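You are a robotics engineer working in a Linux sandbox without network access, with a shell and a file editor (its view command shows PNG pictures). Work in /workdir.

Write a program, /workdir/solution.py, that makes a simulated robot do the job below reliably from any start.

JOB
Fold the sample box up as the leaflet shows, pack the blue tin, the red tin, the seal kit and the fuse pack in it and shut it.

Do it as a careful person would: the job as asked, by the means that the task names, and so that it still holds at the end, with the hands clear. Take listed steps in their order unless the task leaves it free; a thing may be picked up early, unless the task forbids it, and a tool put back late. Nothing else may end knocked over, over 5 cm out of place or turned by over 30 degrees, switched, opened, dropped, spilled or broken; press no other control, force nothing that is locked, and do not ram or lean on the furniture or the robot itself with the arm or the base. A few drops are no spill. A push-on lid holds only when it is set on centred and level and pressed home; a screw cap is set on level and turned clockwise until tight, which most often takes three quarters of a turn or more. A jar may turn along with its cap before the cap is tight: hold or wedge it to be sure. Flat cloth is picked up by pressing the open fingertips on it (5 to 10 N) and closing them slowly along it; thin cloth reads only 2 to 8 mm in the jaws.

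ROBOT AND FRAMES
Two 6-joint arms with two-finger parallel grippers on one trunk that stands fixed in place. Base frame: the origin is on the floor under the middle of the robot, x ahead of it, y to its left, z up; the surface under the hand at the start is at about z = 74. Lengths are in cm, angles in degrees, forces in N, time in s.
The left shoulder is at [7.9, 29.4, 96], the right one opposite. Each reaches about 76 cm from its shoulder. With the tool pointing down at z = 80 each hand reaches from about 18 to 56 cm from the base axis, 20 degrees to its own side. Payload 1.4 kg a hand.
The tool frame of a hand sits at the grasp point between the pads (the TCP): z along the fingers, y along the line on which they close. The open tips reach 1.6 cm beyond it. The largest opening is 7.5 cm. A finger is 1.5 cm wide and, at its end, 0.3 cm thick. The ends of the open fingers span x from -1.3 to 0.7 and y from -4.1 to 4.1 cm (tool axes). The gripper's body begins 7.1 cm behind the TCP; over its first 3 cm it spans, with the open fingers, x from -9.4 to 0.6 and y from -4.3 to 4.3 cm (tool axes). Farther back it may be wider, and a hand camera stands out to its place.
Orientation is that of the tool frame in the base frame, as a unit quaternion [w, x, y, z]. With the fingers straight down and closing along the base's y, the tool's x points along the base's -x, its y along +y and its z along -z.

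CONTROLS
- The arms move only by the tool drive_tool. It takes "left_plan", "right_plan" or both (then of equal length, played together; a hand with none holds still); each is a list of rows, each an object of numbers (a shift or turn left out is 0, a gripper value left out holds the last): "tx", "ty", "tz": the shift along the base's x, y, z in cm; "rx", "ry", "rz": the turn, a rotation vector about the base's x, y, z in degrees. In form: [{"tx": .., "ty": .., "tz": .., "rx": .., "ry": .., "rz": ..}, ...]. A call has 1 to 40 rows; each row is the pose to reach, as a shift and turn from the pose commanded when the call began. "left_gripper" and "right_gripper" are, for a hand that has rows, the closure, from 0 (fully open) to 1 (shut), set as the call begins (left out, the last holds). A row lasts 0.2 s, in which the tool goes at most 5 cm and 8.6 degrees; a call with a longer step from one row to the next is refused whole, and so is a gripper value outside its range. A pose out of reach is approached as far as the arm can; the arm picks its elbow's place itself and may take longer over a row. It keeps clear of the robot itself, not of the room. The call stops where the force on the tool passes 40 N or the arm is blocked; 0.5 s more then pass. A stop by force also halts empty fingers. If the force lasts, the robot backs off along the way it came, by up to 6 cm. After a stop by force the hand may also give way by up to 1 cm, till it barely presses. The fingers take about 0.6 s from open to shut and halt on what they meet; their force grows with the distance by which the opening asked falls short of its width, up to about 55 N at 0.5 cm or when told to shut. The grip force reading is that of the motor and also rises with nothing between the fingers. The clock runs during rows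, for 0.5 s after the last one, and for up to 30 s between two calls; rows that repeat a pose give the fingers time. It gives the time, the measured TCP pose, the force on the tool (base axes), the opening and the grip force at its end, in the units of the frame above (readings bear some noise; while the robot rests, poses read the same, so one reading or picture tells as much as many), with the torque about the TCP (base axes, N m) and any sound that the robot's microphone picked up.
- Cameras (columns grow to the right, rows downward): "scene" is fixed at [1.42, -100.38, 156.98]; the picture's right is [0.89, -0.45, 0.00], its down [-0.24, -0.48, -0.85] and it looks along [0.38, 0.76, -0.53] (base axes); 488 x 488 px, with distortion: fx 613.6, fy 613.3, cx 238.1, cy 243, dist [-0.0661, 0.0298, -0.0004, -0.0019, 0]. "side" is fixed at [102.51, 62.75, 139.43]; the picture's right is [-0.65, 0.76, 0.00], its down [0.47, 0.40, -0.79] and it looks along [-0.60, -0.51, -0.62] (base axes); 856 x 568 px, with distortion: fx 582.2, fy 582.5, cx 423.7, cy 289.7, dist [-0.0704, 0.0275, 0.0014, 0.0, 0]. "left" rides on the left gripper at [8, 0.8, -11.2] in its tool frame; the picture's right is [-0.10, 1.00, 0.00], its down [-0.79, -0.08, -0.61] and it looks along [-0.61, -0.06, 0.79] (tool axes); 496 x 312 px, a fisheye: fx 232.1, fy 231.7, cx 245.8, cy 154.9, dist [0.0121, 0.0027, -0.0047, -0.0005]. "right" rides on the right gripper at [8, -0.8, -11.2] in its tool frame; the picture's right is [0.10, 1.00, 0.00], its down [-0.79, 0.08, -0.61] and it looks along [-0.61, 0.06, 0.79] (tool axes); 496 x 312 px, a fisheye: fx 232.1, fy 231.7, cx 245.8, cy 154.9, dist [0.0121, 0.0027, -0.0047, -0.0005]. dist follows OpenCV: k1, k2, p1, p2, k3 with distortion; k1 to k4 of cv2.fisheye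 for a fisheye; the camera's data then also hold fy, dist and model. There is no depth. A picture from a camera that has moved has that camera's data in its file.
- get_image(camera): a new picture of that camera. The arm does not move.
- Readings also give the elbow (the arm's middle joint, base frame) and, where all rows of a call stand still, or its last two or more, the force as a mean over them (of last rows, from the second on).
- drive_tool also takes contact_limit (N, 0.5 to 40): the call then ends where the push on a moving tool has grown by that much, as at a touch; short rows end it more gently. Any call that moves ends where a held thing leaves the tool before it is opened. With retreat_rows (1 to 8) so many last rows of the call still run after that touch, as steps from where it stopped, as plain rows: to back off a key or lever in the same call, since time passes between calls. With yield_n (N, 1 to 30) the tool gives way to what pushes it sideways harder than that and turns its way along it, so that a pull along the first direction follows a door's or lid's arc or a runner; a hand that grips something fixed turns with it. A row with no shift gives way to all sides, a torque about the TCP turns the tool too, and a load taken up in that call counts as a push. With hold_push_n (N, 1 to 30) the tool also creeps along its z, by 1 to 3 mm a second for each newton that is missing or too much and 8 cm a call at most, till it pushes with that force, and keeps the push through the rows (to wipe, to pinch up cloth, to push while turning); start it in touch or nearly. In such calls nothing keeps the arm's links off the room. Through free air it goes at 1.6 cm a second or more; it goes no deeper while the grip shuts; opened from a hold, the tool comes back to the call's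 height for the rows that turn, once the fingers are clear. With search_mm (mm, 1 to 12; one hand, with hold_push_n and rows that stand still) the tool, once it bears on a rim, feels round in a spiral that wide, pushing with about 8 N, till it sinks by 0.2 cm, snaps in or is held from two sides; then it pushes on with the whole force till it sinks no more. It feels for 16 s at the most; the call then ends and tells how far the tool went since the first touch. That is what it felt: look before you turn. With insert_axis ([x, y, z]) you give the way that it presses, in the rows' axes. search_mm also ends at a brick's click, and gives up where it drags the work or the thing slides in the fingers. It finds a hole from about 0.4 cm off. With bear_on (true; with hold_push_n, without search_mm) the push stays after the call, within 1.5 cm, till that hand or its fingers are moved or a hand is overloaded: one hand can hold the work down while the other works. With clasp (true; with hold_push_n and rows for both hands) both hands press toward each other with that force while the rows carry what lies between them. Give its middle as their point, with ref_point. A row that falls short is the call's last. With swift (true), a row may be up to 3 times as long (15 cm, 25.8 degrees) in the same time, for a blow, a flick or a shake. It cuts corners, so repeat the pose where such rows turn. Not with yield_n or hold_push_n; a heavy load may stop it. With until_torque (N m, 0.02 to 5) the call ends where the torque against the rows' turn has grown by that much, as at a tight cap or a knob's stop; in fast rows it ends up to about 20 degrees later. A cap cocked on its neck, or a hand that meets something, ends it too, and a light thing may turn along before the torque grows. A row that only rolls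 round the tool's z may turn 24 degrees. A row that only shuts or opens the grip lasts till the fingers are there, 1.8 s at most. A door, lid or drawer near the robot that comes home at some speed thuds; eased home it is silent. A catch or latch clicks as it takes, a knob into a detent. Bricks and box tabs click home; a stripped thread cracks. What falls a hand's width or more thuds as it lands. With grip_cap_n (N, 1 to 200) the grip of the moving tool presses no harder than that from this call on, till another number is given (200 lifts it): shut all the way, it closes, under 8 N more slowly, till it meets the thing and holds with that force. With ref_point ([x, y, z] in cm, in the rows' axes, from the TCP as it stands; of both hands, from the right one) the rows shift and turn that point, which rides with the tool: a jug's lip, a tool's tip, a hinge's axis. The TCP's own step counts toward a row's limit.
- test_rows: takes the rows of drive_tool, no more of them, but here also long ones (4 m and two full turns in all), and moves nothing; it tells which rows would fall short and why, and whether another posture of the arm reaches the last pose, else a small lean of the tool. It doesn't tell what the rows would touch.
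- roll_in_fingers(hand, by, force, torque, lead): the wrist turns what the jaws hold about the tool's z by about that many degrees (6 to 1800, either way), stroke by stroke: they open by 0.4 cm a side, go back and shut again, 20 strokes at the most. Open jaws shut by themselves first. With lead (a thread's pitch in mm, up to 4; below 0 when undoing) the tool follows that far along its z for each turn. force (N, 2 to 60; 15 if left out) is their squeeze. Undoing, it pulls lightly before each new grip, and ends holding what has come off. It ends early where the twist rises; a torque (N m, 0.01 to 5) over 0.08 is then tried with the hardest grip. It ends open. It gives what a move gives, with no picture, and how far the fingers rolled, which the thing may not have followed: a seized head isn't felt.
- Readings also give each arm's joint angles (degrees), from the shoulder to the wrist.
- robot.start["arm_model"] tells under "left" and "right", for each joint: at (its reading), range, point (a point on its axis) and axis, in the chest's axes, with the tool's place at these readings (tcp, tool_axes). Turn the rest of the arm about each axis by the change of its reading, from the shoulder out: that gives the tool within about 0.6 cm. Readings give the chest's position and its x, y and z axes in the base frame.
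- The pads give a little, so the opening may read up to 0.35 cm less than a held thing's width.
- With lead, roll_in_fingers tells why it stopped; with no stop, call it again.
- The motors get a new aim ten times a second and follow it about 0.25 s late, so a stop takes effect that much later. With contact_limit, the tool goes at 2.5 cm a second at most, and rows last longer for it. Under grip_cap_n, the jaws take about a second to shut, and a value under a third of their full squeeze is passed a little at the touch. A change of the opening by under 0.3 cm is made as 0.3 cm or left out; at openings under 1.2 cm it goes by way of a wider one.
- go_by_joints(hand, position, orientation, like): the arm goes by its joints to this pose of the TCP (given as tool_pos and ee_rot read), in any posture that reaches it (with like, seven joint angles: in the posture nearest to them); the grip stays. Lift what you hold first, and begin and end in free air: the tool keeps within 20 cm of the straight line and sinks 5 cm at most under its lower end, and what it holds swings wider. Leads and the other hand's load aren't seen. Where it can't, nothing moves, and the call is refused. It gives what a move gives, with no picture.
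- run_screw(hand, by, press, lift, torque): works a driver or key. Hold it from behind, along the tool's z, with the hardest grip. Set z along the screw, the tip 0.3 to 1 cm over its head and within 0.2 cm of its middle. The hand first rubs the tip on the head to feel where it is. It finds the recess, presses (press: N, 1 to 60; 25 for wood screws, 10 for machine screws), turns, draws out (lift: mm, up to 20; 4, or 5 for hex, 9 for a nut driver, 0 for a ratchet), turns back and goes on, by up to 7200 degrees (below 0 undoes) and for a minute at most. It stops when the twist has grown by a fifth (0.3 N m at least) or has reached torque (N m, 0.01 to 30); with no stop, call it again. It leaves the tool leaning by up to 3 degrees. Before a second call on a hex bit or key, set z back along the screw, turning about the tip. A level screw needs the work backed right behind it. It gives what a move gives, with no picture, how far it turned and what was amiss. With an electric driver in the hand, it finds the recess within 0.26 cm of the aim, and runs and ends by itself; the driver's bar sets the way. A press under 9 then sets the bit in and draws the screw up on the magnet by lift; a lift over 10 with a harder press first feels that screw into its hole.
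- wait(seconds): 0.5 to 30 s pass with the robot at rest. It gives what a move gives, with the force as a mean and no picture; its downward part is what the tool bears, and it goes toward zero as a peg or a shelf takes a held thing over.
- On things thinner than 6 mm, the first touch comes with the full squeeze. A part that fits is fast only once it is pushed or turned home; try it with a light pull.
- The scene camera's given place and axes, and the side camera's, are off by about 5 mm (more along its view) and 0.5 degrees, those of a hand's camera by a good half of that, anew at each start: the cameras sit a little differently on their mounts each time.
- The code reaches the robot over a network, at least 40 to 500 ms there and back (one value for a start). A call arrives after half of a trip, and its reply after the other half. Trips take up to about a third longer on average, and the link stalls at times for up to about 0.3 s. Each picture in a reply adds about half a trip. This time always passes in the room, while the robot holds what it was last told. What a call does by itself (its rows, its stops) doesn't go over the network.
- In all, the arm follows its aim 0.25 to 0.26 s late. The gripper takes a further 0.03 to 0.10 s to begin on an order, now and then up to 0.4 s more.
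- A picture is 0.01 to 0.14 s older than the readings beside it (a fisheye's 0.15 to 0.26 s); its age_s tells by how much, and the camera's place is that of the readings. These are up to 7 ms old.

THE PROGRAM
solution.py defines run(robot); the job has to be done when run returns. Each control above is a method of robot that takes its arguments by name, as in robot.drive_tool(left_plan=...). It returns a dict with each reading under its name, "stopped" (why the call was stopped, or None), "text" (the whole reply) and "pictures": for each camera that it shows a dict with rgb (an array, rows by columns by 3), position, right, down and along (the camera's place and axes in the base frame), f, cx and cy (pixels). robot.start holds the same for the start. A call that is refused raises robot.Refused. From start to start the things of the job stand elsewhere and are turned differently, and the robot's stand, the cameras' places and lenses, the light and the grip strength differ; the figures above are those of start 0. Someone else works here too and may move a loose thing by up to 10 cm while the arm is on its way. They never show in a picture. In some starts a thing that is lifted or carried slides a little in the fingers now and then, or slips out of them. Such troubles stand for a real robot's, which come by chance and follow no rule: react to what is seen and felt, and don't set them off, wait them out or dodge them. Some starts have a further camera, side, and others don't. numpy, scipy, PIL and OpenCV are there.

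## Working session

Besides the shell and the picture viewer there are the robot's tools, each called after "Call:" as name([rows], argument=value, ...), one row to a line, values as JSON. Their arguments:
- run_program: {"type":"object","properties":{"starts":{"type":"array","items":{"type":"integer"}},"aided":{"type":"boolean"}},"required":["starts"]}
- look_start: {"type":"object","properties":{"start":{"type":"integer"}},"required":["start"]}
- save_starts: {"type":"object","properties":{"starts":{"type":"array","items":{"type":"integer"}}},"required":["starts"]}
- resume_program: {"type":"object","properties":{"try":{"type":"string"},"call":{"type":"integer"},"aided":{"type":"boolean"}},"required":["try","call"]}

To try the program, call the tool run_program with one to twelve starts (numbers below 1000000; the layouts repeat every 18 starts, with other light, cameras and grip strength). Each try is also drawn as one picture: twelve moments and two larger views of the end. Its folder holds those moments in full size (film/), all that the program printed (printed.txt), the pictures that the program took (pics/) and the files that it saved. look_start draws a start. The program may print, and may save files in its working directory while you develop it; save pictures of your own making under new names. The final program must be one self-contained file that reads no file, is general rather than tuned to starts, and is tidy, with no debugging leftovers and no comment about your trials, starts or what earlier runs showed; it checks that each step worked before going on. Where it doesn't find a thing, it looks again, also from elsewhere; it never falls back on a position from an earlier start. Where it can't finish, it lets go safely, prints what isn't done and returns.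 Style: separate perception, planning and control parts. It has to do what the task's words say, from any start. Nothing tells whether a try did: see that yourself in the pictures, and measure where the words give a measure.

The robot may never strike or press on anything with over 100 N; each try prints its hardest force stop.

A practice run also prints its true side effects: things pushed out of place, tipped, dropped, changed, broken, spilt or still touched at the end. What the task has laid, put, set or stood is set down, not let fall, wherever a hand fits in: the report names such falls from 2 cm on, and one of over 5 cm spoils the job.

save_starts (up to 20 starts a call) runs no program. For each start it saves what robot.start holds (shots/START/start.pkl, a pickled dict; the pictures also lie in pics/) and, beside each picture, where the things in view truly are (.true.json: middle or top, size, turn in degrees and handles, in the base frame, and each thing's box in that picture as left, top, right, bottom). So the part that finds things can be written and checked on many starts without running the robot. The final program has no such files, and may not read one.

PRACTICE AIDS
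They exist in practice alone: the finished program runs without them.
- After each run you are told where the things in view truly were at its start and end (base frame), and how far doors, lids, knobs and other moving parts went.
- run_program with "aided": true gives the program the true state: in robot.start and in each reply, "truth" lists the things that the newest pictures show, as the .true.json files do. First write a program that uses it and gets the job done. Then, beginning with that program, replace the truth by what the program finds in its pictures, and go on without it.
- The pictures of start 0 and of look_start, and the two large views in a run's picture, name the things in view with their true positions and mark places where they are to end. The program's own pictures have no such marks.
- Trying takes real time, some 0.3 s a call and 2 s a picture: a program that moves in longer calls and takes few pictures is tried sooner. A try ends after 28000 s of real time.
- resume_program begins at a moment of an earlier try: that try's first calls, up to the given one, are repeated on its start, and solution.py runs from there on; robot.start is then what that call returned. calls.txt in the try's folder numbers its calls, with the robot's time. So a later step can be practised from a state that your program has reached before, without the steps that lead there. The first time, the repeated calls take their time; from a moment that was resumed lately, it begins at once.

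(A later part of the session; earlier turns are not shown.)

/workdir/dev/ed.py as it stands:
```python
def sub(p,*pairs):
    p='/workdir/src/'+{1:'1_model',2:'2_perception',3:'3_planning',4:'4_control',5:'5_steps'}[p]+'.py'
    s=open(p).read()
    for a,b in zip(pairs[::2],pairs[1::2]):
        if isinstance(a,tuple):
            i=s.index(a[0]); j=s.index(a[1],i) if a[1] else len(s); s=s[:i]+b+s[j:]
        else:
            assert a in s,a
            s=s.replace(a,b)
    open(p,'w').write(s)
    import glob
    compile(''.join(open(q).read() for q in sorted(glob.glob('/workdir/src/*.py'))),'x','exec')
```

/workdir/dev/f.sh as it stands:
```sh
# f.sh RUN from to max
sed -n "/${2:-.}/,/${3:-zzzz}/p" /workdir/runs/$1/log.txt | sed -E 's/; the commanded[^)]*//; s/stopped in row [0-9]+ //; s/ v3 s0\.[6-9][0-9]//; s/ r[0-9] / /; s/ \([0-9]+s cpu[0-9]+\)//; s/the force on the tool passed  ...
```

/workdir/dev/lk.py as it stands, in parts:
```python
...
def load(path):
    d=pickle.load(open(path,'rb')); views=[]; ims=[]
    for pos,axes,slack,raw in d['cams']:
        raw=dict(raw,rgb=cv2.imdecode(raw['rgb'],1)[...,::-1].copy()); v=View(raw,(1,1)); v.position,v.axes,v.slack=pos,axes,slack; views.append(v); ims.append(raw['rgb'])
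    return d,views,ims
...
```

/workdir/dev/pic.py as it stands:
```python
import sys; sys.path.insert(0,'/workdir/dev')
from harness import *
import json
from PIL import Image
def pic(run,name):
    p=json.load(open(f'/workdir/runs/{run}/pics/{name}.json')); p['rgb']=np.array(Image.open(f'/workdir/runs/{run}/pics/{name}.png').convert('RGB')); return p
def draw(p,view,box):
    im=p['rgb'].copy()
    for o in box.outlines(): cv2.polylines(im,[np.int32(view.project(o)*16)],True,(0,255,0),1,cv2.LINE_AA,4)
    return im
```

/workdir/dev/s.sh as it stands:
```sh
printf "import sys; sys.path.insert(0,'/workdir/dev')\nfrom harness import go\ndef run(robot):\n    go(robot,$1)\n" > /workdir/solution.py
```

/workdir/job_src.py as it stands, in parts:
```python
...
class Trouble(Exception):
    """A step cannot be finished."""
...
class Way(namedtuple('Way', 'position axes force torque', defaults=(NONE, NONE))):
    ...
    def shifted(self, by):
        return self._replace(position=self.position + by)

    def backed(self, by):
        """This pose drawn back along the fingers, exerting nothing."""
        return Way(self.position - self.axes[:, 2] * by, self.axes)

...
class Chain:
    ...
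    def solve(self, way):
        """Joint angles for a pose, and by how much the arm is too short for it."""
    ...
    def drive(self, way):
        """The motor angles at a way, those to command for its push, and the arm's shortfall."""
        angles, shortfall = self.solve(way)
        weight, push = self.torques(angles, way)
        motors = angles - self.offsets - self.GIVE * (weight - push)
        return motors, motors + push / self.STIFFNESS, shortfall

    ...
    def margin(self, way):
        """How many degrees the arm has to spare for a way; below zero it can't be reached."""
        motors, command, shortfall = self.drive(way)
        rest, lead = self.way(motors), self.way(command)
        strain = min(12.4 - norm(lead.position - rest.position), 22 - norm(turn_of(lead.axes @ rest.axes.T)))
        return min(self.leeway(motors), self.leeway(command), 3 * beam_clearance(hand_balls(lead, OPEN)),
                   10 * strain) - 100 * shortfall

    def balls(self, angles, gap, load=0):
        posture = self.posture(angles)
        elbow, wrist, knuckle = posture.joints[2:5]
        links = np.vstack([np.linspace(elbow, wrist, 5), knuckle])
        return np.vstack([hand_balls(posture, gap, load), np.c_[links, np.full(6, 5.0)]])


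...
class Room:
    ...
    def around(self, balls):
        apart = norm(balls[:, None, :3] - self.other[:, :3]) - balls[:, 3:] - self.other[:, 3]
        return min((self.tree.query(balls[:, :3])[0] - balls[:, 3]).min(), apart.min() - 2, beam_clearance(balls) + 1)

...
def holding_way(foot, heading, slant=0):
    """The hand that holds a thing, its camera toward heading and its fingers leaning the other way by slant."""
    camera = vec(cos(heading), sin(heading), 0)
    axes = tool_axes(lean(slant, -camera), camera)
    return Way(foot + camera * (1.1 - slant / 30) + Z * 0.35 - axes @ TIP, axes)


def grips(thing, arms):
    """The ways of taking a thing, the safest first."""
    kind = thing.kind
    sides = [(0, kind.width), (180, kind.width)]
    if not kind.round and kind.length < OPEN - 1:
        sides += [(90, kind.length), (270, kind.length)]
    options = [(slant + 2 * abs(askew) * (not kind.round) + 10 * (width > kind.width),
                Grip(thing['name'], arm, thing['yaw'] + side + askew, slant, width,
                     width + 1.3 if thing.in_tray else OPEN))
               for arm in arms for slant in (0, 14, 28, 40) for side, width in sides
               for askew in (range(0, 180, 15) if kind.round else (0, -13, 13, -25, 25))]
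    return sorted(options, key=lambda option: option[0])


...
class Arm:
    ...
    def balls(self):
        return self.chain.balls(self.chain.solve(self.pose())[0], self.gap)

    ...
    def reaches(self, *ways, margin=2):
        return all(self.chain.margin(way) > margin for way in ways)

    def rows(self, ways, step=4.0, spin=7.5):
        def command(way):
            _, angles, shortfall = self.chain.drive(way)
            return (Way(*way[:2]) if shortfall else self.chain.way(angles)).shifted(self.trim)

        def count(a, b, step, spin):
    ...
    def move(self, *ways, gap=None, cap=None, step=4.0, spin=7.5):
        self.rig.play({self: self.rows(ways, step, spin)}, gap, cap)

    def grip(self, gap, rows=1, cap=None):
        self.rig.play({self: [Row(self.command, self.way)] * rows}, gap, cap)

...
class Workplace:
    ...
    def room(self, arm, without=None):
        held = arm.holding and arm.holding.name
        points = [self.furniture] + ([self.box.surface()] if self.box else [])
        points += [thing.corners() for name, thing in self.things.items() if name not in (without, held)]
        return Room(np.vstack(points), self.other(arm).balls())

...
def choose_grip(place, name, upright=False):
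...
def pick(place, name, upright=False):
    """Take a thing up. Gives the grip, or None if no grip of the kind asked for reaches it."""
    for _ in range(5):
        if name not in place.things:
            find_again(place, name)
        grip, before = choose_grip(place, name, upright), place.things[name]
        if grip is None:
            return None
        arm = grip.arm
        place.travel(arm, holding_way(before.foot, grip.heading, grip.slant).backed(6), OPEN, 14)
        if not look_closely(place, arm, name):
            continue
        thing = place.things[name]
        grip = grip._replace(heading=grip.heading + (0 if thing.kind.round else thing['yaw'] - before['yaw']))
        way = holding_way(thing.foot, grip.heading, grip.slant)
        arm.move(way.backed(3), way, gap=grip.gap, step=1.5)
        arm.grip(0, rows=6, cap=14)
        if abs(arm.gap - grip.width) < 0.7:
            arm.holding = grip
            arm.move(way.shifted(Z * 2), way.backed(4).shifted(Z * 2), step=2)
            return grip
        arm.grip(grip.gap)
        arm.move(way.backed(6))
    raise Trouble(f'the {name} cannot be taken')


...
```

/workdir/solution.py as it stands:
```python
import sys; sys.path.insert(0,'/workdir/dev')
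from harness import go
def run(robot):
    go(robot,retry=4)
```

Call:
run_program(starts=[37,38,41,42,43,48], aided=true)

```text
start 37: the program ran to its end; ended at 1053 s after 679 calls; force stops 1, the hardest at 40 N; side effects: none; picture: runs/139_start37/film.png
truly, at the start (base frame, cm): sample box middle [33.1, -12.1, 74.1], turned 4.0 degrees; blue tin middle [40.4, -39.5, 74.9], turned -31.0 degrees; sample box inside top [33.1, -11.9, 74.3], turned 4.0 degrees; red tin middle [28.9, -43.5, 74.9], turned 62.0 degrees; seal kit middle [54.9, 21.3, 74.9], turned 115.0 degrees; fuse pack middle [35.5, 30.8, 74.9], turned -142.0 degrees; sample box inner wall middle [34.2, -29.2, 74.1], turned to 0.0 degrees (shut 90.0, open 0.0); sample box wall top middle [34.0, -26.5, 74.1], turned to -0.0 degrees (shut 90.0, open 0.0); sample box front wall middle [33.8, -23.7, 74.1], turned to -0.0 degrees (shut 90.0, open 0.0); sample box lid middle [31.7, 10.6, 74.1], turned to 0.0 degrees (shut 90.0, open 0.0); sample box left lid wing middle [20.6, 10.2, 74.1], turned to 0.0 degrees (shut 90.0, open 0.0); sample box back wall middle [32.4, -0.5, 74.1], turned to -0.0 degrees (shut 90.0, open 0.0); sample box left back ear middle [20.3, -1.3, 74.1], turned to 0.0 degrees (shut 90.0, open 0.0); sample box right front ear middle [45.9, -23.0, 74.1], turned to -0.0 degrees (shut 90.0, open 0.0); sample box left front ear middle [21.8, -24.5, 74.1], turned to -0.0 degrees (shut 90.0, open 0.0); sample box lid flap middle [31.0, 21.2, 74.1], turned to 0.0 degrees (shut 90.0, open 0.0)
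truly, at the end (base frame, cm): sample box middle [39.4, -5.1, 74.1], turned 3.0 degrees; blue tin middle [44.1, -8.9, 75.2], turned -180.0 degrees; sample box inside top [39.4, -5.0, 74.3], turned 3.0 degrees; red tin middle [35.6, -9.5, 75.2], turned -131.0 degrees; seal kit middle [43.5, -1.0, 75.2], turned 93.0 degrees; fuse pack middle [35.1, -0.9, 75.2], turned 92.0 degrees; sample box wall top middle [39.8, -14.0, 79.1], turned to 81.1 degrees (shut 90.0, open 0.0); sample box front wall middle [39.9, -14.3, 76.6], turned to 89.5 degrees (shut 90.0, open 0.0); sample box inner wall middle [39.8, -13.6, 76.7], turned to 98.0 degrees (shut 90.0, open 0.0); sample box lid flap middle [39.8, -13.1, 76.4], turned to 85.1 degrees (shut 90.0, open 0.0); sample box left side middle [29.8, -5.6, 76.6], turned to 89.6 degrees (shut 90.0, open 0.0); sample box left lid wing middle [30.1, -5.1, 76.8], turned to 88.4 degrees (shut 90.0, open 0.0); sample box lid middle [39.4, -4.4, 78.7], turned to 94.6 degrees (shut 90.0, open 0.0); sample box left back ear middle [32.1, 3.4, 76.6], turned to 89.5 degrees (shut 90.0, open 0.0); sample box back wall middle [39.0, 4.1, 76.6], turned to 87.6 degrees (shut 90.0, open 0.0); sample box right back ear middle [45.9, 4.0, 76.6], turned to 89.5 degrees (shut 90.0, open 0.0)
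truly, parts that move: sample box inner wall turns from 90 (shut) to 0 (open) degrees: 0 at the start, 0 to 109.9 on the way, 98 at the end; sample box wall top turns from 90 (shut) to 0 (open) degrees: -0 at the start, -0.2 to 98.4 on the way, 81.1 at the end; sample box front wall turns from 90 (shut) to 0 (open) degrees: -0 at the start, -2.6 to 90.7 on the way, 89.5 at the end; sample box lid turns from 90 (shut) to 0 (open) degrees: 0 at the start, -1.4 to 94.6 on the way, 94.6 at the end; sample box left lid wing turns from 90 (shut) to 0 (open) degrees: 0 at the start, 0 to 153.6 on the way, 88.4 at the end; sample box back wall turns from 90 (shut) to 0 (open) degrees: -0 at the start, -1.4 to 90.5 on the way, 87.6 at the end; sample box left back ear turns from 90 (shut) to 0 (open) degrees: 0 at the start, -48.1 to 160.5 on the way, 89.5 at the end; sample box right front ear turns from 90 (shut) to 0 (open) degrees: -0 at the start, -36.7 to 156.6 on the way, 89.6 at the end

start 38: the program ran to its end; ended at 1187 s after 664 calls; force stops 0; side effects: none; picture: runs/139_start38/film.png
truly, at the start (base frame, cm): sample box middle [44.0, -8.6, 74.1], turned -5.0 degrees; blue tin middle [42.9, -35.8, 74.9], turned 127.0 degrees; sample box inside top [44.0, -8.4, 74.3], turned -5.0 degrees; red tin middle [52.6, -48.8, 74.9], turned -90.0 degrees; seal kit middle [70.3, 23.3, 74.9], turned 12.0 degrees; fuse pack middle [45.9, 37.9, 74.9], turned 54.0 degrees; sample box left front ear middle [31.0, -19.3, 74.1], turned to -0.0 degrees (shut 90.0, open 0.0); sample box inner wall middle [42.6, -25.7, 74.1], turned to 0.0 degrees (shut 90.0, open 0.0); sample box wall top middle [42.8, -22.9, 74.1], turned to -0.0 degrees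 (shut 90.0, open 0.0); sample box front wall middle [43.0, -20.2, 74.1], turned to -0.0 degrees (shut 90.0, open 0.0); sample box left side middle [31.9, -7.6, 74.1], turned to 0.0 degrees (shut 90.0, open 0.0); sample box lid flap middle [46.8, 24.7, 74.1], turned to 0.0 degrees (shut 90.0, open 0.0); sample box right front ear middle [55.1, -21.3, 74.1], turned to -0.0 degrees (shut 90.0, open 0.0); sample box left back ear middle [32.9, 4.0, 74.1], turned to 0.0 degrees (shut 90.0, open 0.0); sample box right side middle [56.1, -9.6, 74.1], turned to 0.0 degrees (shut 90.0, open 0.0); sample box back wall middle [45.0, 3.0, 74.1], turned to -0.0 degrees (shut 90.0, open 0.0)
truly, at the end (base frame, cm): sample box middle [38.8, -4.9, 74.1], turned 4.0 degrees; blue tin middle [43.2, -8.4, 75.2], turned -35.0 degrees; sample box inside top [38.8, -4.7, 74.3], turned 4.0 degrees; red tin middle [34.8, -9.0, 75.2], turned 122.0 degrees; seal kit middle [43.0, -0.2, 75.2], turned -85.0 degrees; fuse pack middle [34.3, -0.4, 75.2], turned -86.0 degrees; sample box wall top middle [39.4, -13.7, 79.1], turned to 83.5 degrees (shut 90.0, open 0.0); sample box front wall middle [39.5, -14.0, 76.6], turned to 89.5 degrees (shut 90.0, open 0.0); sample box inner wall middle [39.4, -13.3, 76.7], turned to 95.6 degrees (shut 90.0, open 0.0); sample box lid flap middle [39.4, -12.9, 76.4], turned to 85.1 degrees (shut 90.0, open 0.0); sample box left side middle [29.1, -5.6, 76.6], turned to 89.6 degrees (shut 90.0, open 0.0); sample box left lid wing middle [29.5, -5.1, 76.8], turned to 87.9 degrees (shut 90.0, open 0.0); sample box lid middle [38.7, -4.2, 78.7], turned to 94.6 degrees (shut 90.0, open 0.0); sample box back wall middle [38.1, 4.4, 76.6], turned to 87.6 degrees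 (shut 90.0, open 0.0); sample box left back ear middle [31.2, 3.4, 76.6], turned to 89.6 degrees (shut 90.0, open 0.0); sample box right back ear middle [45.0, 4.5, 76.6], turned to 89.6 degrees (shut 90.0, open 0.0)
truly, parts that move: sample box left front ear turns from 90 (shut) to 0 (open) degrees: -0 at the start, -35.2 to 160.7 on the way, 89.6 at the end; sample box inner wall turns from 90 (shut) to 0 (open) degrees: 0 at the start, 0 to 105.4 on the way, 95.6 at the end; sample box wall top turns from 90 (shut) to 0 (open) degrees: -0 at the start, -0.2 to 98.3 on the way, 83.5 at the end; sample box front wall turns from 90 (shut) to 0 (open) degrees: -0 at the start, -2.2 to 90.6 on the way, 89.5 at the end; sample box left side turns from 90 (shut) to 0 (open) degrees: 0 at the start, 0 to 148.5 on the way, 89.6 at the end; sample box lid flap turns from 90 (shut) to 0 (open) degrees: 0 at the start, -24.5 to 117.2 on the way, 85.1 at the end; sample box right front ear turns from 90 (shut) to 0 (open) degrees: -0 at the start, -38.9 to 158.1 on the way, 89.6 at the end; sample box left back ear turns from 90 (shut) to 0 (open) degrees: 0 at the start, -35.2 to 160 on the way, 89.6 at the end

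start 41: the program ran to its end; ended at 1081 s after 723 calls; force stops 1, the hardest at 40 N; side effects: none; picture: runs/139_start41/film.png
truly, at the start (base frame, cm): sample box middle [45.0, 7.1, 74.1], turned -4.0 degrees; blue tin middle [54.8, -21.1, 74.9], turned 52.0 degrees; sample box inside top [45.1, 7.2, 74.3], turned -4.0 degrees; red tin middle [27.6, -34.6, 74.9], turned -11.0 degrees; seal kit middle [62.6, 45.1, 74.9], turned -60.0 degrees; fuse pack middle [38.7, 50.0, 74.9], turned 84.0 degrees; sample box lid flap middle [47.6, 40.3, 74.1], turned to 0.0 degrees (shut 90.0, open 0.0); sample box left lid wing middle [35.8, 30.9, 74.1], turned to 0.0 degrees (shut 90.0, open 0.0); sample box lid middle [46.8, 29.7, 74.1], turned to 0.0 degrees (shut 90.0, open 0.0); sample box inner wall middle [43.7, -10.0, 74.1], turned to 0.0 degrees (shut 90.0, open 0.0); sample box wall top middle [43.9, -7.3, 74.1], turned to -0.0 degrees (shut 90.0, open 0.0); sample box left back ear middle [33.9, 19.5, 74.1], turned to 0.0 degrees (shut 90.0, open 0.0); sample box left front ear middle [32.1, -3.7, 74.1], turned to -0.0 degrees (shut 90.0, open 0.0)
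truly, at the end (base frame, cm): sample box middle [38.3, -5.9, 74.1], turned 2.0 degrees; blue tin middle [42.8, -10.1, 75.2], turned -125.0 degrees; sample box inside top [38.3, -5.7, 74.3], turned 2.0 degrees; red tin middle [34.2, -10.0, 75.2], turned 22.0 degrees; seal kit middle [42.4, -1.3, 75.2], turned -88.0 degrees; fuse pack middle [33.8, -0.9, 75.2], turned -87.0 degrees; sample box wall top middle [38.6, -14.7, 79.1], turned to 80.2 degrees (shut 90.0, open 0.0); sample box front wall middle [38.6, -15.1, 76.6], turned to 89.5 degrees (shut 90.0, open 0.0); sample box inner wall middle [38.6, -14.4, 76.8], turned to 99.1 degrees (shut 90.0, open 0.0); sample box lid flap middle [38.6, -13.9, 76.4], turned to 84.8 degrees (shut 90.0, open 0.0); sample box left side middle [28.6, -6.3, 76.6], turned to 89.6 degrees (shut 90.0, open 0.0); sample box left lid wing middle [29.0, -5.8, 76.8], turned to 88.1 degrees (shut 90.0, open 0.0); sample box lid middle [38.2, -5.2, 78.7], turned to 94.6 degrees (shut 90.0, open 0.0); sample box left back ear middle [31.0, 2.7, 76.6], turned to 89.7 degrees (shut 90.0, open 0.0); sample box back wall middle [37.9, 3.4, 76.6], turned to 87.6 degrees (shut 90.0, open 0.0); sample box right side middle [47.9, -5.5, 76.6], turned to 89.6 degrees (shut 90.0, open 0.0)
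truly, parts that move: sample box lid flap turns from 90 (shut) to 0 (open) degrees: 0 at the start, -26.8 to 113.2 on the way, 84.8 at the end; sample box left lid wing turns from 90 (shut) to 0 (open) degrees: 0 at the start, -1.5 to 153.6 on the way, 88.1 at the end; sample box lid turns from 90 (shut) to 0 (open) degrees: 0 at the start, -1.2 to 94.6 on the way, 94.6 at the end; sample box inner wall turns from 90 (shut) to 0 (open) degrees: 0 at the start, 0 to 110.2 on the way, 99.1 at the end; sample box wall top turns from 90 (shut) to 0 (open) degrees: -0 at the start, -0.2 to 98.4 on the way, 80.2 at the end; sample box left back ear turns from 90 (shut) to 0 (open) degrees: 0 at the start, -57.5 to 160.7 on the way, 89.7 at the end; sample box left front ear turns from 90 (shut) to 0 (open) degrees: -0 at the start, -57.5 to 159.9 on the way, 89.6 at the end; sample box front wall turns from 90 (shut) to 0 (open) degrees: -0 at the start, -0.8 to 90.7 on the way, 89.5 at the end
raise the near side: a move was cut short (stopped in row 20 (right hand): the force on the tool passed its limit at 40 N (the readings are from after the stop); the commanded pose is now the measured one)

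start 42: the program ran to its end; ended at 1109 s after 738 calls; force stops 0; side effects: none; picture: runs/139_start42/film.png
truly, at the start (base frame, cm): sample box middle [39.1, -6.4, 74.1], turned 10.0 degrees; blue tin middle [49.8, -34.0, 74.9], turned -15.0 degrees; sample box inside top [39.0, -6.2, 74.3], turned 10.0 degrees; red tin middle [41.3, -41.3, 74.9], turned -170.0 degrees; seal kit middle [56.4, 25.5, 74.9], turned 14.0 degrees; fuse pack middle [43.1, 35.6, 74.9], turned 116.0 degrees; sample box left front ear middle [29.1, -20.0, 74.1], turned to -0.0 degrees (shut 90.0, open 0.0); sample box wall top middle [41.4, -20.6, 74.1], turned to -0.0 degrees (shut 90.0, open 0.0); sample box front wall middle [41.0, -17.9, 74.1], turned to -0.0 degrees (shut 90.0, open 0.0); sample box inner wall middle [41.9, -23.3, 74.1], turned to 0.0 degrees (shut 90.0, open 0.0); sample box lid middle [35.3, 16.0, 74.1], turned to 0.0 degrees (shut 90.0, open 0.0); sample box left lid wing middle [24.3, 14.5, 74.1], turned to 0.0 degrees (shut 90.0, open 0.0); sample box left side middle [27.1, -8.4, 74.1], turned to 0.0 degrees (shut 90.0, open 0.0); sample box back wall middle [37.1, 5.1, 74.1], turned to -0.0 degrees (shut 90.0, open 0.0); sample box left back ear middle [25.2, 3.0, 74.1], turned to 0.0 degrees (shut 90.0, open 0.0); sample box lid flap middle [33.5, 26.5, 74.1], turned to 0.0 degrees (shut 90.0, open 0.0)
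truly, at the end (base frame, cm): sample box middle [38.8, -5.8, 74.1], turned 4.0 degrees; blue tin middle [43.4, -9.1, 75.2], turned 139.0 degrees; sample box inside top [38.8, -5.7, 74.3], turned 4.0 degrees; red tin middle [35.0, -9.8, 75.2], turned 43.0 degrees; seal kit middle [43.0, -0.9, 75.2], turned -86.0 degrees; fuse pack middle [34.2, -1.2, 75.2], turned -86.0 degrees; sample box wall top middle [39.4, -14.7, 79.1], turned to 80.5 degrees (shut 90.0, open 0.0); sample box front wall middle [39.5, -15.0, 76.6], turned to 89.5 degrees (shut 90.0, open 0.0); sample box inner wall middle [39.4, -14.3, 76.8], turned to 98.5 degrees (shut 90.0, open 0.0); sample box left side middle [29.2, -6.5, 76.6], turned to 89.6 degrees (shut 90.0, open 0.0); sample box left lid wing middle [29.5, -6.0, 76.8], turned to 88.0 degrees (shut 90.0, open 0.0); sample box lid middle [38.8, -5.1, 78.7], turned to 94.6 degrees (shut 90.0, open 0.0); sample box back wall middle [38.1, 3.4, 76.6], turned to 87.6 degrees (shut 90.0, open 0.0); sample box left back ear middle [31.3, 2.5, 76.6], turned to 89.6 degrees (shut 90.0, open 0.0); sample box right side middle [48.4, -5.1, 76.6], turned to 89.6 degrees (shut 90.0, open 0.0); sample box right lid wing middle [47.9, -4.7, 76.8], turned to 90.3 degrees (shut 90.0, open 0.0)
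truly, parts that move: sample box left front ear turns from 90 (shut) to 0 (open) degrees: -0 at the start, -39.6 to 160.5 on the way, 89.6 at the end; sample box wall top turns from 90 (shut) to 0 (open) degrees: -0 at the start, -0.2 to 98.3 on the way, 80.5 at the end; sample box front wall turns from 90 (shut) to 0 (open) degrees: -0 at the start, -1.7 to 90.7 on the way, 89.5 at the end; sample box inner wall turns from 90 (shut) to 0 (open) degrees: 0 at the start, 0 to 107.9 on the way, 98.5 at the end; sample box lid turns from 90 (shut) to 0 (open) degrees: 0 at the start, -1.4 to 94.6 on the way, 94.6 at the end; sample box left lid wing turns from 90 (shut) to 0 (open) degrees: 0 at the start, 0 to 153.3 on the way, 88 at the end; sample box left side turns from 90 (shut) to 0 (open) degrees: 0 at the start, 0 to 149.5 on the way, 89.6 at the end; sample box back wall turns from 90 (shut) to 0 (open) degrees: -0 at the start, -2.7 to 90.5 on the way, 87.6 at the end

start 43: the program ran to its end; ended at 1224 s after 735 calls; force stops 2, the hardest at 40 N; side effects: none; picture: runs/139_start43/film.png
truly, at the start (base frame, cm): sample box middle [45.2, 0.3, 74.1], turned 32.0 degrees; blue tin middle [62.4, -24.4, 74.9], turned 136.0 degrees; sample box inside top [45.1, 0.4, 74.3], turned 32.0 degrees; red tin middle [34.6, -23.5, 74.9], turned 161.0 degrees; seal kit middle [59.5, 39.2, 74.9], turned -148.0 degrees; fuse pack middle [45.8, 37.1, 74.9], turned 11.0 degrees; sample box left side middle [34.9, -6.2, 74.1], turned to 0.0 degrees (shut 90.0, open 0.0); sample box left front ear middle [41.2, -16.1, 74.1], turned to -0.0 degrees (shut 90.0, open 0.0); sample box lid middle [33.1, 19.5, 74.1], turned to -0.0 degrees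 (shut 90.0, open 0.0); sample box left lid wing middle [23.5, 13.9, 74.1], turned to 0.0 degrees (shut 90.0, open 0.0); sample box back wall middle [39.0, 10.1, 74.1], turned to -0.0 degrees (shut 90.0, open 0.0); sample box left back ear middle [28.8, 3.6, 74.1], turned to 0.0 degrees (shut 90.0, open 0.0); sample box lid flap middle [27.4, 28.5, 74.1], turned to 0.0 degrees (shut 90.0, open 0.0); sample box right lid wing middle [42.3, 25.7, 74.1], turned to 0.0 degrees (shut 90.0, open 0.0); sample box front wall middle [51.4, -9.6, 74.1], turned to -0.0 degrees (shut 90.0, open 0.0); sample box wall top middle [52.9, -11.9, 74.1], turned to -0.0 degrees (shut 90.0, open 0.0)
truly, at the end (base frame, cm): sample box middle [39.5, -5.4, 74.1], turned 5.0 degrees; blue tin middle [44.2, -9.1, 75.2], turned -40.0 degrees; red tin middle [35.7, -10.0, 75.2], turned -14.0 degrees; seal kit middle [43.5, -1.0, 75.2], turned 96.0 degrees; sample box wall top middle [40.3, -14.2, 79.1], turned to 84.0 degrees (shut 90.0, open 0.0); sample box front wall middle [40.3, -14.5, 76.6], turned to 89.4 degrees (shut 90.0, open 0.0); sample box inner wall middle [40.3, -13.8, 76.7], turned to 95.1 degrees (shut 90.0, open 0.0); sample box lid flap middle [40.2, -13.3, 76.4], turned to 85.1 degrees (shut 90.0, open 0.0); sample box left side middle [29.9, -6.2, 76.6], turned to 89.6 degrees (shut 90.0, open 0.0); sample box left lid wing middle [30.2, -5.7, 76.8], turned to 87.9 degrees (shut 90.0, open 0.0); sample box lid middle [39.5, -4.7, 78.7], turned to 94.6 degrees (shut 90.0, open 0.0); sample box back wall middle [38.7, 3.9, 76.6], turned to 87.6 degrees (shut 90.0, open 0.0); sample box right side middle [49.1, -4.5, 76.6], turned to 89.6 degrees (shut 90.0, open 0.0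); sample box right lid wing middle [48.6, -4.1, 76.8], turned to 90.5 degrees (shut 90.0, open 0.0); sample box right back ear middle [45.6, 4.1, 76.6], turned to 89.6 degrees (shut 90.0, open 0.0)
truly, parts that move: sample box left side turns from 90 (shut) to 0 (open) degrees: 0 at the start, 0 to 152.4 on the way, 89.6 at the end; sample box left front ear turns from 90 (shut) to 0 (open) degrees: -0 at the start, -50.8 to 161.3 on the way, 89.6 at the end; sample box lid turns from 90 (shut) to 0 (open) degrees: -0 at the start, -1.4 to 94.6 on the way, 94.6 at the end; sample box left lid wing turns from 90 (shut) to 0 (open) degrees: 0 at the start, 0 to 151.4 on the way, 87.9 at the end; sample box back wall turns from 90 (shut) to 0 (open) degrees: -0 at the start, -2.7 to 90.5 on the way, 87.6 at the end; sample box left back ear turns from 90 (shut) to 0 (open) degrees: 0 at the start, -50.8 to 160.2 on the way, 89.6 at the end; sample box lid flap turns from 90 (shut) to 0 (open) degrees: 0 at the start, -23.1 to 116.1 on the way, 85.1 at the end; sample box right lid wing turns from 90 (shut) to 0 (open) degrees: 0 at the start, -1.2 to 158 on the way, 90.5 at the end
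pack the blue tin: a move was cut short (stopped in row 3 (right hand): the force on the tool passed its limit at 40 N (the readings are from after the stop); the commanded pose is now the measured one)

start 48: the program ran to its end; ended at 748 s after 538 calls; force stops 0; side effects: none; picture: runs/139_start48/film.png
truly, at the start (base frame, cm): sample box middle [45.6, -13.4, 74.1], turned 23.0 degrees; blue tin middle [73.0, -28.5, 74.9], turned 109.0 degrees; sample box inside top [45.5, -13.3, 74.3], turned 23.0 degrees; red tin middle [39.8, -39.3, 74.9], turned -60.0 degrees; seal kit middle [51.8, 20.1, 74.9], turned -116.0 degrees; fuse pack middle [53.0, 39.2, 74.9], turned 139.0 degrees; sample box left side middle [34.4, -18.2, 74.1], turned to 0.0 degrees (shut 90.0, open 0.0); sample box left back ear middle [30.0, -7.5, 74.1], turned to 0.0 degrees (shut 90.0, open 0.0); sample box back wall middle [41.1, -2.7, 74.1], turned to -0.0 degrees (shut 90.0, open 0.0); sample box left front ear middle [39.0, -29.0, 74.1], turned to -0.0 degrees (shut 90.0, open 0.0); sample box left lid wing middle [26.4, 3.5, 74.1], turned to 0.0 degrees (shut 90.0, open 0.0); sample box front wall middle [50.1, -24.2, 74.1], turned to -0.0 degrees (shut 90.0, open 0.0); sample box lid middle [36.8, 7.5, 74.1], turned to 0.0 degrees (shut 90.0, open 0.0); sample box wall top middle [51.2, -26.7, 74.1], turned to -0.0 degrees (shut 90.0, open 0.0); sample box inner wall middle [52.3, -29.3, 74.1], turned to 0.0 degrees (shut 90.0, open 0.0); sample box right side middle [56.8, -8.7, 74.1], turned to 0.0 degrees (shut 90.0, open 0.0)
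truly, at the end (base frame, cm): sample box middle [39.3, -5.0, 74.1], turned 4.0 degrees; blue tin middle [73.0, -28.5, 74.9], turned 109.0 degrees; sample box inside top [39.3, -4.8, 74.3], turned 4.0 degrees; red tin middle [39.8, -39.3, 74.9], turned -60.0 degrees; seal kit middle [41.3, 44.0, 74.9], turned -82.0 degrees; fuse pack middle [53.0, 39.2, 74.9], turned 139.0 degrees; sample box lid flap middle [37.3, 22.9, 87.9], turned to 56.5 degrees (shut 90.0, open 0.0); sample box left lid wing middle [28.6, 14.3, 82.9], turned to 87.4 degrees (shut 90.0, open 0.0); sample box lid middle [37.8, 15.7, 81.2], turned to 6.0 degrees (shut 90.0, open 0.0); sample box wall top middle [40.0, -13.8, 79.1], turned to 81.9 degrees (shut 90.0, open 0.0); sample box right lid wing middle [47.0, 15.6, 82.9], turned to 90.6 degrees (shut 90.0, open 0.0); sample box front wall middle [40.0, -14.1, 76.6], turned to 89.5 degrees (shut 90.0, open 0.0); sample box inner wall middle [40.0, -13.4, 76.7], turned to 97.2 degrees (shut 90.0, open 0.0); sample box left side middle [29.7, -5.7, 76.6], turned to 88.8 degrees (shut 90.0, open 0.0); sample box back wall middle [38.5, 6.4, 75.3], turned to 27.3 degrees (shut 90.0, open 0.0); sample box left back ear middle [31.7, 3.7, 76.7], turned to 83.1 degrees (shut 90.0, open 0.0)
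truly, parts that move: sample box left side turns from 90 (shut) to 0 (open) degrees: 0 at the start, 0 to 152.4 on the way, 88.8 at the end; sample box left back ear turns from 90 (shut) to 0 (open) degrees: 0 at the start, -50.7 to 161.1 on the way, 83.1 at the end; sample box back wall turns from 90 (shut) to 0 (open) degrees: -0 at the start, -1.9 to 90.5 on the way, 27.3 at the end; sample box left front ear turns from 90 (shut) to 0 (open) degrees: -0 at the start, -50.7 to 161.2 on the way, 89.6 at the end; sample box left lid wing turns from 90 (shut) to 0 (open) degrees: 0 at the start, 0 to 152.2 on the way, 87.4 at the end; sample box front wall turns from 90 (shut) to 0 (open) degrees: -0 at the start, -1 to 90.7 on the way, 89.5 at the end; sample box lid turns from 90 (shut) to 0 (open) degrees: 0 at the start, -1.4 to 22.9 on the way, 6 at the end; sample box wall top turns from 90 (shut) to 0 (open) degrees: -0 at the start, -0.1 to 98.4 on the way, 81.9 at the end
pack the blue tin: the blue tin is out of reach
pack the blue tin: the blue tin is out of reach
pack the blue tin: the blue tin is out of reach
pack the blue tin: the blue tin is out of reach
FAIL pack the blue tin
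```

```bash
cd /workdir; for r in 139_start37 139_start41 139_start43 128_start35; do echo "#### $r"; grep -n -B3 -A4 "passed its limit" runs/$r/log.txt | cut -c1-210; done; echo; grep "== ck1[34]" runs/139_start48/log.txt | cut -c1-60; sh dev/f.sh 139_start48 "== ck14" zzz 14 160; grep -A1 "== ck2 " runs/139_start48/log.txt
```

```text
#### 139_start37
26- look 210 v3 s0.76 e(1.1,0.4,1) at(36.7,-3.9,-2) fs 7/8
27- 219 L1600 r [9.6 -5.1 1.1] d[0.2 0.4 -0.1] r1 F[-5 -1 -22] g6.23 fs 31 ns 89
28- look 226 v3 s0.76 e(1.1,0.3,1) at(36.9,-4.0,-2) fs 12/13
29: TEXT 233 327.9 ['stopped in row 1 (right hand): the force on the tool passed its limit at 40 N (the readings are from after the stop); the commanded pose is now the measured one']
30- anchor 234 right 0.9s [-0 0 0] 
31- anchor 235 left 0.8s [0 0 0] 
32- 237 L1600 r [9.8 -5.2 1.6] d[0.6 0.3 0.1] r3 F[-5 1 -24] g5.49 fs 16 ns 89
33- look 243 v3 s0.76 e(1.1,0.2,0) at(36.5,-3.8,-3) fs 15/16
#### 139_start41
7- pick blue tin ('right', 285, 0, 5.4)
8- set blue tin [52 -30] e[0.3 0.8] 0
9-== ck3 n75 t95 (21s cpu0) make room (45.0,7.1,-4) 
10: TEXT 83 112.7 ['stopped in row 20 (right hand): the force on the tool passed its limit at 40 N (the readings are from after the stop); the commanded pose is now the measured one']
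11- anchor 84 right 0.8s [0 -0.1 -0 ] 
12- anchor 85 left 0.8s [0 0 0] 
13:PRINT 85 raise the near side: a move was cut short (stopped in row 20 (right hand): the force on the tool passed its limit at 40 N (the readings are from after the stop); the commanded pose is now the measur
14- right r [-4.7 -8 0.4] d[-0 -0.1 -0 ] r0 F[-1 -1 -1] g0.00 x 41
15- left l [-6.2 21.7 0.5] d[0 0 0] r0 F[0 1 0] g0.02 x 41
16- look 96 v3 s0.87 e(0.1,0.1,0) at(41.3,1.8,-3) ns -1/0 nfe 1/0 nbe 3/0
17- look 101 v1 s0.83 e(-0.1,-0.3,0) at(41.3,1.8,-3)
#### 139_start43
74-== ck14 n570 t917 (66s cpu1) bend the flap (39.5,-4.9,5) front 89 top 84 inner 96 back 30 lid 9 flap 56 fs 89 ffe 90 fbe 83 fw 91 ns 89 nfe 90 nbe 83 nw 87
75- pick blue tin None
76- close True blue tin [62.7 -25.3] e[-0.3 0.9] 0
77: TEXT 575 926.2 ["right SHORT: row 2 (row 2: the arm can't take that pose from this posture; short by 1.2 cm and 3.0 degrees)", 'stopped in row 3 (right hand): the force on the tool passed its limit at 40 N 
78: anchor 576 right 1.2s [-1.5 -0.3 -1.6] stopped (right hand): the force on the tool passed its limit at 40 N (the readings are from after the stop); the commanded pose is now the measured one
79- anchor 577 left 0.9s [0 -0 0] 
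80:PRINT 577 pack the blue tin: a move was cut short (stopped in row 3 (right hand): the force on the tool passed its limit at 40 N (the readings are from after the stop); the commanded pose is now the measured
81- right r [13.8 -23.2 -0.3] d[-1.4 -0.1 -1.6] r3 F[-14 0 2] g7.45 x 40
82- anchor 583 right 0.9s [-0.3 -0.2 -0.2] 
83- look 584 v1 s0.83 e(1.4,1.2,1) at(39.5,-4.9,5)
84- pick blue tin None
#### 128_start35
29- look 220 v3 s0.85 e(0.2,0.4,1) at(35.9,-3.9,-3) fs 0/0
30- 229 L1586 r [10.5 -5 1.3] d[0.2 0.5 0.1] r2 F[-5 0 -25] g6.32 fs 23 ns 87
31- look 236 v3 s0.86 e(0.3,0.3,1) at(35.9,-4.0,-3) fs 8/8
32: TEXT 244 346.8 ['stopped in row 1 (right hand): the force on the tool passed its limit at 40 N (the readings are from after the stop); the commanded pose is now the measured one']
33- anchor 245 right 0.9s [0 -0 0] 
34- 247 L1586 r [10.7 -5 1.8] d[0.8 0.6 0.4] r3 F[-5 0 -25] g5.42 fs 16 ns 87
35- look 253 v3 s0.85 e(0.2,0.4,1) at(35.5,-3.8,-4) fs 15/16
36- 262 L1586 r [9.9 -5.3 2.1] d[0.2 0.3 0.3] r2 F[-3 0 -25] g5.38 fs 60 ns 87

== ck13 n505 t707 (81s cpu2) bend the near wing (42.8,-7.9,2
== ck14 n531 t746 (60s cpu1) bend the flap (39.3,-5.0,4) fro
== ck14 n531 t746 bend the flap (39.3,-5.0,4) f90 t82 i97 back 27 lid 6 flap 56 fs 89 ffe 90 fbe 82 fw 91 ns 89 nfe 90 nbe 83 nw 87
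 pick blue tin None
 pick blue tin None
PRINT 531 pack the blue tin: the blue tin is out of reach (39.3,-5.0,4) f90 t82 i97 back 27 lid 6 flap 56 fs 89 ffe 90 fbe 82 fw 91 ns 89 nfe 90 nbe 83 nw 87
 look 532 v1 s0.83 e(0.7,1.1,1) at(39.3,-5.0,4)
 pick blue tin None
 pick blue tin None
PRINT 532 pack the blue tin: the blue tin is out of reach (39.3,-5.0,4) f90 t82 i97 back 27 lid 6 flap 56 fs 89 ffe 90 fbe 82 fw 91 ns 89 nfe 90 nbe 83 nw 87
 pick blue tin None
 pick blue tin None
PRINT 533 pack the blue tin: the blue tin is out of reach (39.3,-5.0,4) f90 t82 i97 back 27 lid 6 flap 56 fs 89 ffe 90 fbe 82 fw 91 ns 89 nfe 90 nbe 83 nw 87
 pick blue tin None
 pick blue tin None
PRINT 534 pack the blue tin: the blue tin is out of reach (39.3,-5.0,4) f90 t82 i97 back 27 lid 6 flap 56 fs 89 ffe 90 fbe 82 fw 91 ns 89 nfe 90 nbe 83 nw 87
== ck2 n62 t69 (14s cpu2) find the things (45.6,-13.4,23) 
 ['blue tin [72.2 -29.9] e[0.8 1.4] 0', 'red tin [38.6 -40.2] e[1.2 0.9] 0', 'seal kit [51.9 19.6] e[-0.1 0.5] -0', 'fuse pack [53.4 38.7] e[-0.4 0.5] 1'] edge 25.5
```

```bash
cd /workdir; sh dev/f.sh 139_start43 "== ck14" "== ck15" 20 160 | tail -9; cat > /tmp/t.py <<'E'
import sys; sys.path.insert(0,'/workdir/dev')
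from pic import *
for run in ['139_start48','139_start43']:
    place,n,truth=pickle.load(open(f'/workdir/runs/{run}/ck14.pkl','rb'))
    th=place.things['blue tin']; arm=place.arms[0]; room=place.room(arm,without='blue tin')
    print(run,th.foot,arm.chain.limits.tolist(),arm.chain.offsets,arm.chain.lengths)
    for sl in (14,28,40,50,58):
        out=[]
        for h in range(120,250,15):
            w=holding_way(th.foot,h,sl); 
            m=arm.chain.margin(w),arm.chain.margin(w.backed(6)); b=min(room.around(arm.chain.balls(arm.chain.solve(x)[0],7.5)) for x in(w,w.backed(3),w.backed(6)))
            if min(m)>-60: out.append(f'{h}:{m[0]:.0f},{m[1]:.0f},{b:.1f}')
        print(sl,*out)
    g=choose_grip(place,'blue tin'); print(g and g[2:])
    if g: print(arm.chain.drive(holding_way(th.foot,g.heading,g.slant))[0])
E
python3 /tmp/t.py; grep -A40 "^575 " runs/139_start43/calls.txt | head -3
```

```text
 close True blue tin [60.8 -25 ] e[1.6 0.6] 0
 pick blue tin ('right', 135, 28, 5.41)
 set blue tin [52 -26] e[1.7 0.5] 0
 close True blue tin [52.5 -26.7] e[1.2 1.2] 0
 pick blue tin ('right', 90, 0, 5.38)
 look 607 v1 s0.71 e(1.1,0.5,1) at(39.5,-4.9,5)
 set blue tin [43 -8.8] e[1.2 0 ] 0
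 close True blue tin [43.1 -9.2] e[1.1 0.4] 0
== ck15 n616 t994 pack the blue tin (39.5,-4.9,5) f89 t84 i96 back 30 lid 9 flap 56 fs 89 ffe 90 fbe 83 fw 91 ns 89 nfe 90 nbe 83 nw 87
139_start48 [ 72.2 -29.9  74. ] [[-148.0, 173.0], [-88.0, 118.0], [2.0, 175.0], [-88.0, 88.0], [2.0, 178.0], [-118.0, 118.0]] [-0.5 -0.1 -0.6  3.5  1.3  1.5] [26.4 25.2  7.4]
14
28
40 165:-56,40,2.3 180:-13,44,2.4 195:-55,40,3.4
50 150:27,52,1.1 165:40,62,2.3 180:43,63,3.2 195:40,62,4.1 210:27,52,4.5
58 135:15,41,-0.5 150:43,57,1.5 165:49,63,2.4 180:50,62,3.7 195:49,63,4.5 210:43,54,5.0 225:16,41,5.8
None
139_start43 [ 61.2 -25.7  74. ] [[-148.0, 173.0], [-88.0, 118.0], [2.0, 175.0], [-88.0, 88.0], [2.0, 178.0], [-118.0, 118.0]] [-0.6  0.2 -0.7  3.4  1.1 -3.2] [26.4 25.2  7.4]
14 135:-60,-54,6.5 150:-25,7,7.3 165:-2,18,9.0 180:8,21,10.8 195:7,20,11.3 210:-10,15,10.9 225:-38,-15,10.9
28 120:28,27,4.7 135:42,44,3.7 150:51,55,4.7 165:56,62,7.1 180:58,65,9.0 195:57,65,9.1 210:54,60,9.1 225:48,51,9.3 240:37,38,10.9
40 120:41,38,3.1 135:57,55,1.3 150:64,63,2.9 165:66,74,6.1 180:67,74,8.7 195:67,75,8.8 210:65,67,9.3 225:59,57,8.7 240:52,51,9.4
50 120:41,40,1.5 135:48,46,-1.3 150:59,56,1.1 165:68,64,4.8 180:63,60,7.5 195:64,61,7.5 210:64,61,7.8 225:52,49,9.1 240:43,41,8.8
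58 120:33,32,0.4 135:42,38,-1.5 150:54,50,-0.2 165:52,50,4.3 180:47,44,6.4 195:49,46,5.7 210:56,55,6.2 225:46,43,8.9 240:35,33,8.7
(180.0, 14, 5.5, 7.5)
[ 4.9 81.  19.9 60.6 90.   7.4]
575 926.2 s drive_tool
576 927.4 s go_by_joints
577 928.3 s go_by_joints
```

```bash
cd /workdir; cat > /tmp/e.py <<'E'
import sys; sys.path.insert(0,'/workdir/dev')
from ed import sub
sub(3,"for slant in (0, 14, 28, 40) for","for slant in (0, 14, 28, 40, 46, 51) for")
sub(4,"""            return (Way(*way[:2]) if shortfall else self.chain.way(angles)).shifted(self.trim)
""","""            if shortfall > 3:
                raise Trouble(f'the {self.hand} arm is too short for a move')
            return self.chain.way(angles).shifted(self.trim)
""")
sub(5,"""        way = holding_way(thing.foot, grip.heading, grip.slant)
        arm.move(way.backed(3), way, gap=grip.gap, step=1.5)
""","""        way = holding_way(thing.foot, grip.heading, grip.slant)
        if not arm.reaches(way):
            continue
        arm.move(way.backed(3), way, gap=grip.gap, step=1.5)
""")
E
python3 /tmp/e.py; sed -i 's/for sl in (14,28,40,50,58)/for sl in (46,51)/' /tmp/t.py; python3 /tmp/t.py; sh dev/s.sh "'139_start48',14,14,retry=4,trace=['pick','set_down']"
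```

```text
139_start48 [ 72.2 -29.9  74. ] [[-148.0, 173.0], [-88.0, 118.0], [2.0, 175.0], [-88.0, 88.0], [2.0, 178.0], [-118.0, 118.0]] [-0.5 -0.1 -0.6  3.5  1.3  1.5] [26.4 25.2  7.4]
46 150:6,43,1.0 165:30,55,2.1 180:34,59,2.9 195:30,55,3.8 210:7,43,4.1
51 150:30,53,1.1 165:42,62,2.3 180:45,64,3.2 195:42,62,4.1 210:30,54,4.6
(195.0, 46, 5.5, 7.5)
[ -1.9  75.6  42.   12.8  76.2 -13.7]
139_start43 [ 61.2 -25.7  74. ] [[-148.0, 173.0], [-88.0, 118.0], [2.0, 175.0], [-88.0, 88.0], [2.0, 178.0], [-118.0, 118.0]] [-0.6  0.2 -0.7  3.4  1.1 -3.2] [26.4 25.2  7.4]
46 120:45,41,2.1 135:52,50,-0.4 150:61,59,1.8 165:68,69,5.4 180:69,65,8.1 195:69,66,8.6 210:65,64,8.9 225:55,52,8.9 240:46,45,9.0
51 120:40,39,1.2 135:47,45,-1.5 150:58,55,0.8 165:66,63,4.7 180:61,59,7.3 195:62,60,7.2 210:63,61,7.6 225:51,48,9.1 240:42,40,8.8
(180.0, 14, 5.5, 7.5)
[ 4.9 81.  19.9 60.6 90.   7.4]
```

Call:
resume_program(try="139_start48", call=531, aided=true)

```text
start 48: the program ran to its end; ended at 804 s after 34 calls; force stops 0; side effects: none; picture: runs/140_start48/film.png
truly, at the start (base frame, cm): sample box middle [45.6, -13.4, 74.1], turned 23.0 degrees; blue tin middle [73.0, -28.5, 74.9], turned 109.0 degrees; sample box inside top [45.5, -13.3, 74.3], turned 23.0 degrees; red tin middle [39.8, -39.3, 74.9], turned -60.0 degrees; seal kit middle [51.8, 20.1, 74.9], turned -116.0 degrees; fuse pack middle [53.0, 39.2, 74.9], turned 139.0 degrees; sample box left side middle [34.4, -18.2, 74.1], turned to 0.0 degrees (shut 90.0, open 0.0); sample box left back ear middle [30.0, -7.5, 74.1], turned to 0.0 degrees (shut 90.0, open 0.0); sample box back wall middle [41.1, -2.7, 74.1], turned to -0.0 degrees (shut 90.0, open 0.0); sample box left front ear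 middle [39.0, -29.0, 74.1], turned to -0.0 degrees (shut 90.0, open 0.0); sample box left lid wing middle [26.4, 3.5, 74.1], turned to 0.0 degrees (shut 90.0, open 0.0); sample box front wall middle [50.1, -24.2, 74.1], turned to -0.0 degrees (shut 90.0, open 0.0); sample box lid middle [36.8, 7.5, 74.1], turned to 0.0 degrees (shut 90.0, open 0.0); sample box wall top middle [51.2, -26.7, 74.1], turned to -0.0 degrees (shut 90.0, open 0.0); sample box inner wall middle [52.3, -29.3, 74.1], turned to 0.0 degrees (shut 90.0, open 0.0); sample box right side middle [56.8, -8.7, 74.1], turned to 0.0 degrees (shut 90.0, open 0.0)
truly, at the end (base frame, cm): sample box middle [39.3, -5.0, 74.1], turned 4.0 degrees; blue tin middle [44.1, -8.6, 75.2], turned -54.0 degrees; sample box inside top [39.3, -4.8, 74.3], turned 4.0 degrees; red tin middle [39.8, -39.3, 74.9], turned -60.0 degrees; seal kit middle [41.3, 44.0, 74.9], turned -82.0 degrees; fuse pack middle [53.0, 39.2, 74.9], turned 139.0 degrees; sample box lid flap middle [37.3, 22.9, 87.9], turned to 56.5 degrees (shut 90.0, open 0.0); sample box left lid wing middle [28.6, 14.3, 82.9], turned to 87.4 degrees (shut 90.0, open 0.0); sample box lid middle [37.8, 15.7, 81.2], turned to 6.0 degrees (shut 90.0, open 0.0); sample box wall top middle [40.0, -13.8, 79.1], turned to 81.9 degrees (shut 90.0, open 0.0); sample box left front ear middle [33.2, -14.3, 76.7], turned to 89.6 degrees (shut 90.0, open 0.0); sample box front wall middle [40.0, -14.1, 76.6], turned to 89.5 degrees (shut 90.0, open 0.0); sample box right lid wing middle [47.0, 15.6, 82.9], turned to 90.6 degrees (shut 90.0, open 0.0); sample box inner wall middle [40.0, -13.4, 76.7], turned to 97.2 degrees (shut 90.0, open 0.0); sample box right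 front ear middle [46.7, -13.3, 76.7], turned to 89.6 degrees (shut 90.0, open 0.0); sample box left side middle [29.7, -5.7, 76.6], turned to 88.8 degrees (shut 90.0, open 0.0)
truly, parts that move: sample box left side turns from 90 (shut) to 0 (open) degrees: 0 at the start, 0 to 152.4 on the way, 88.8 at the end; sample box left back ear turns from 90 (shut) to 0 (open) degrees: 0 at the start, -50.7 to 161.1 on the way, 83.1 at the end; sample box back wall turns from 90 (shut) to 0 (open) degrees: -0 at the start, -1.9 to 90.5 on the way, 27.3 at the end; sample box left front ear turns from 90 (shut) to 0 (open) degrees: -0 at the start, -50.7 to 161.2 on the way, 89.6 at the end; sample box left lid wing turns from 90 (shut) to 0 (open) degrees: 0 at the start, 0 to 152.2 on the way, 87.4 at the end; sample box front wall turns from 90 (shut) to 0 (open) degrees: -0 at the start, -1 to 90.7 on the way, 89.5 at the end; sample box lid turns from 90 (shut) to 0 (open) degrees: 0 at the start, -1.4 to 22.9 on the way, 6 at the end; sample box wall top turns from 90 (shut) to 0 (open) degrees: -0 at the start, -0.1 to 98.4 on the way, 81.9 at the end
```

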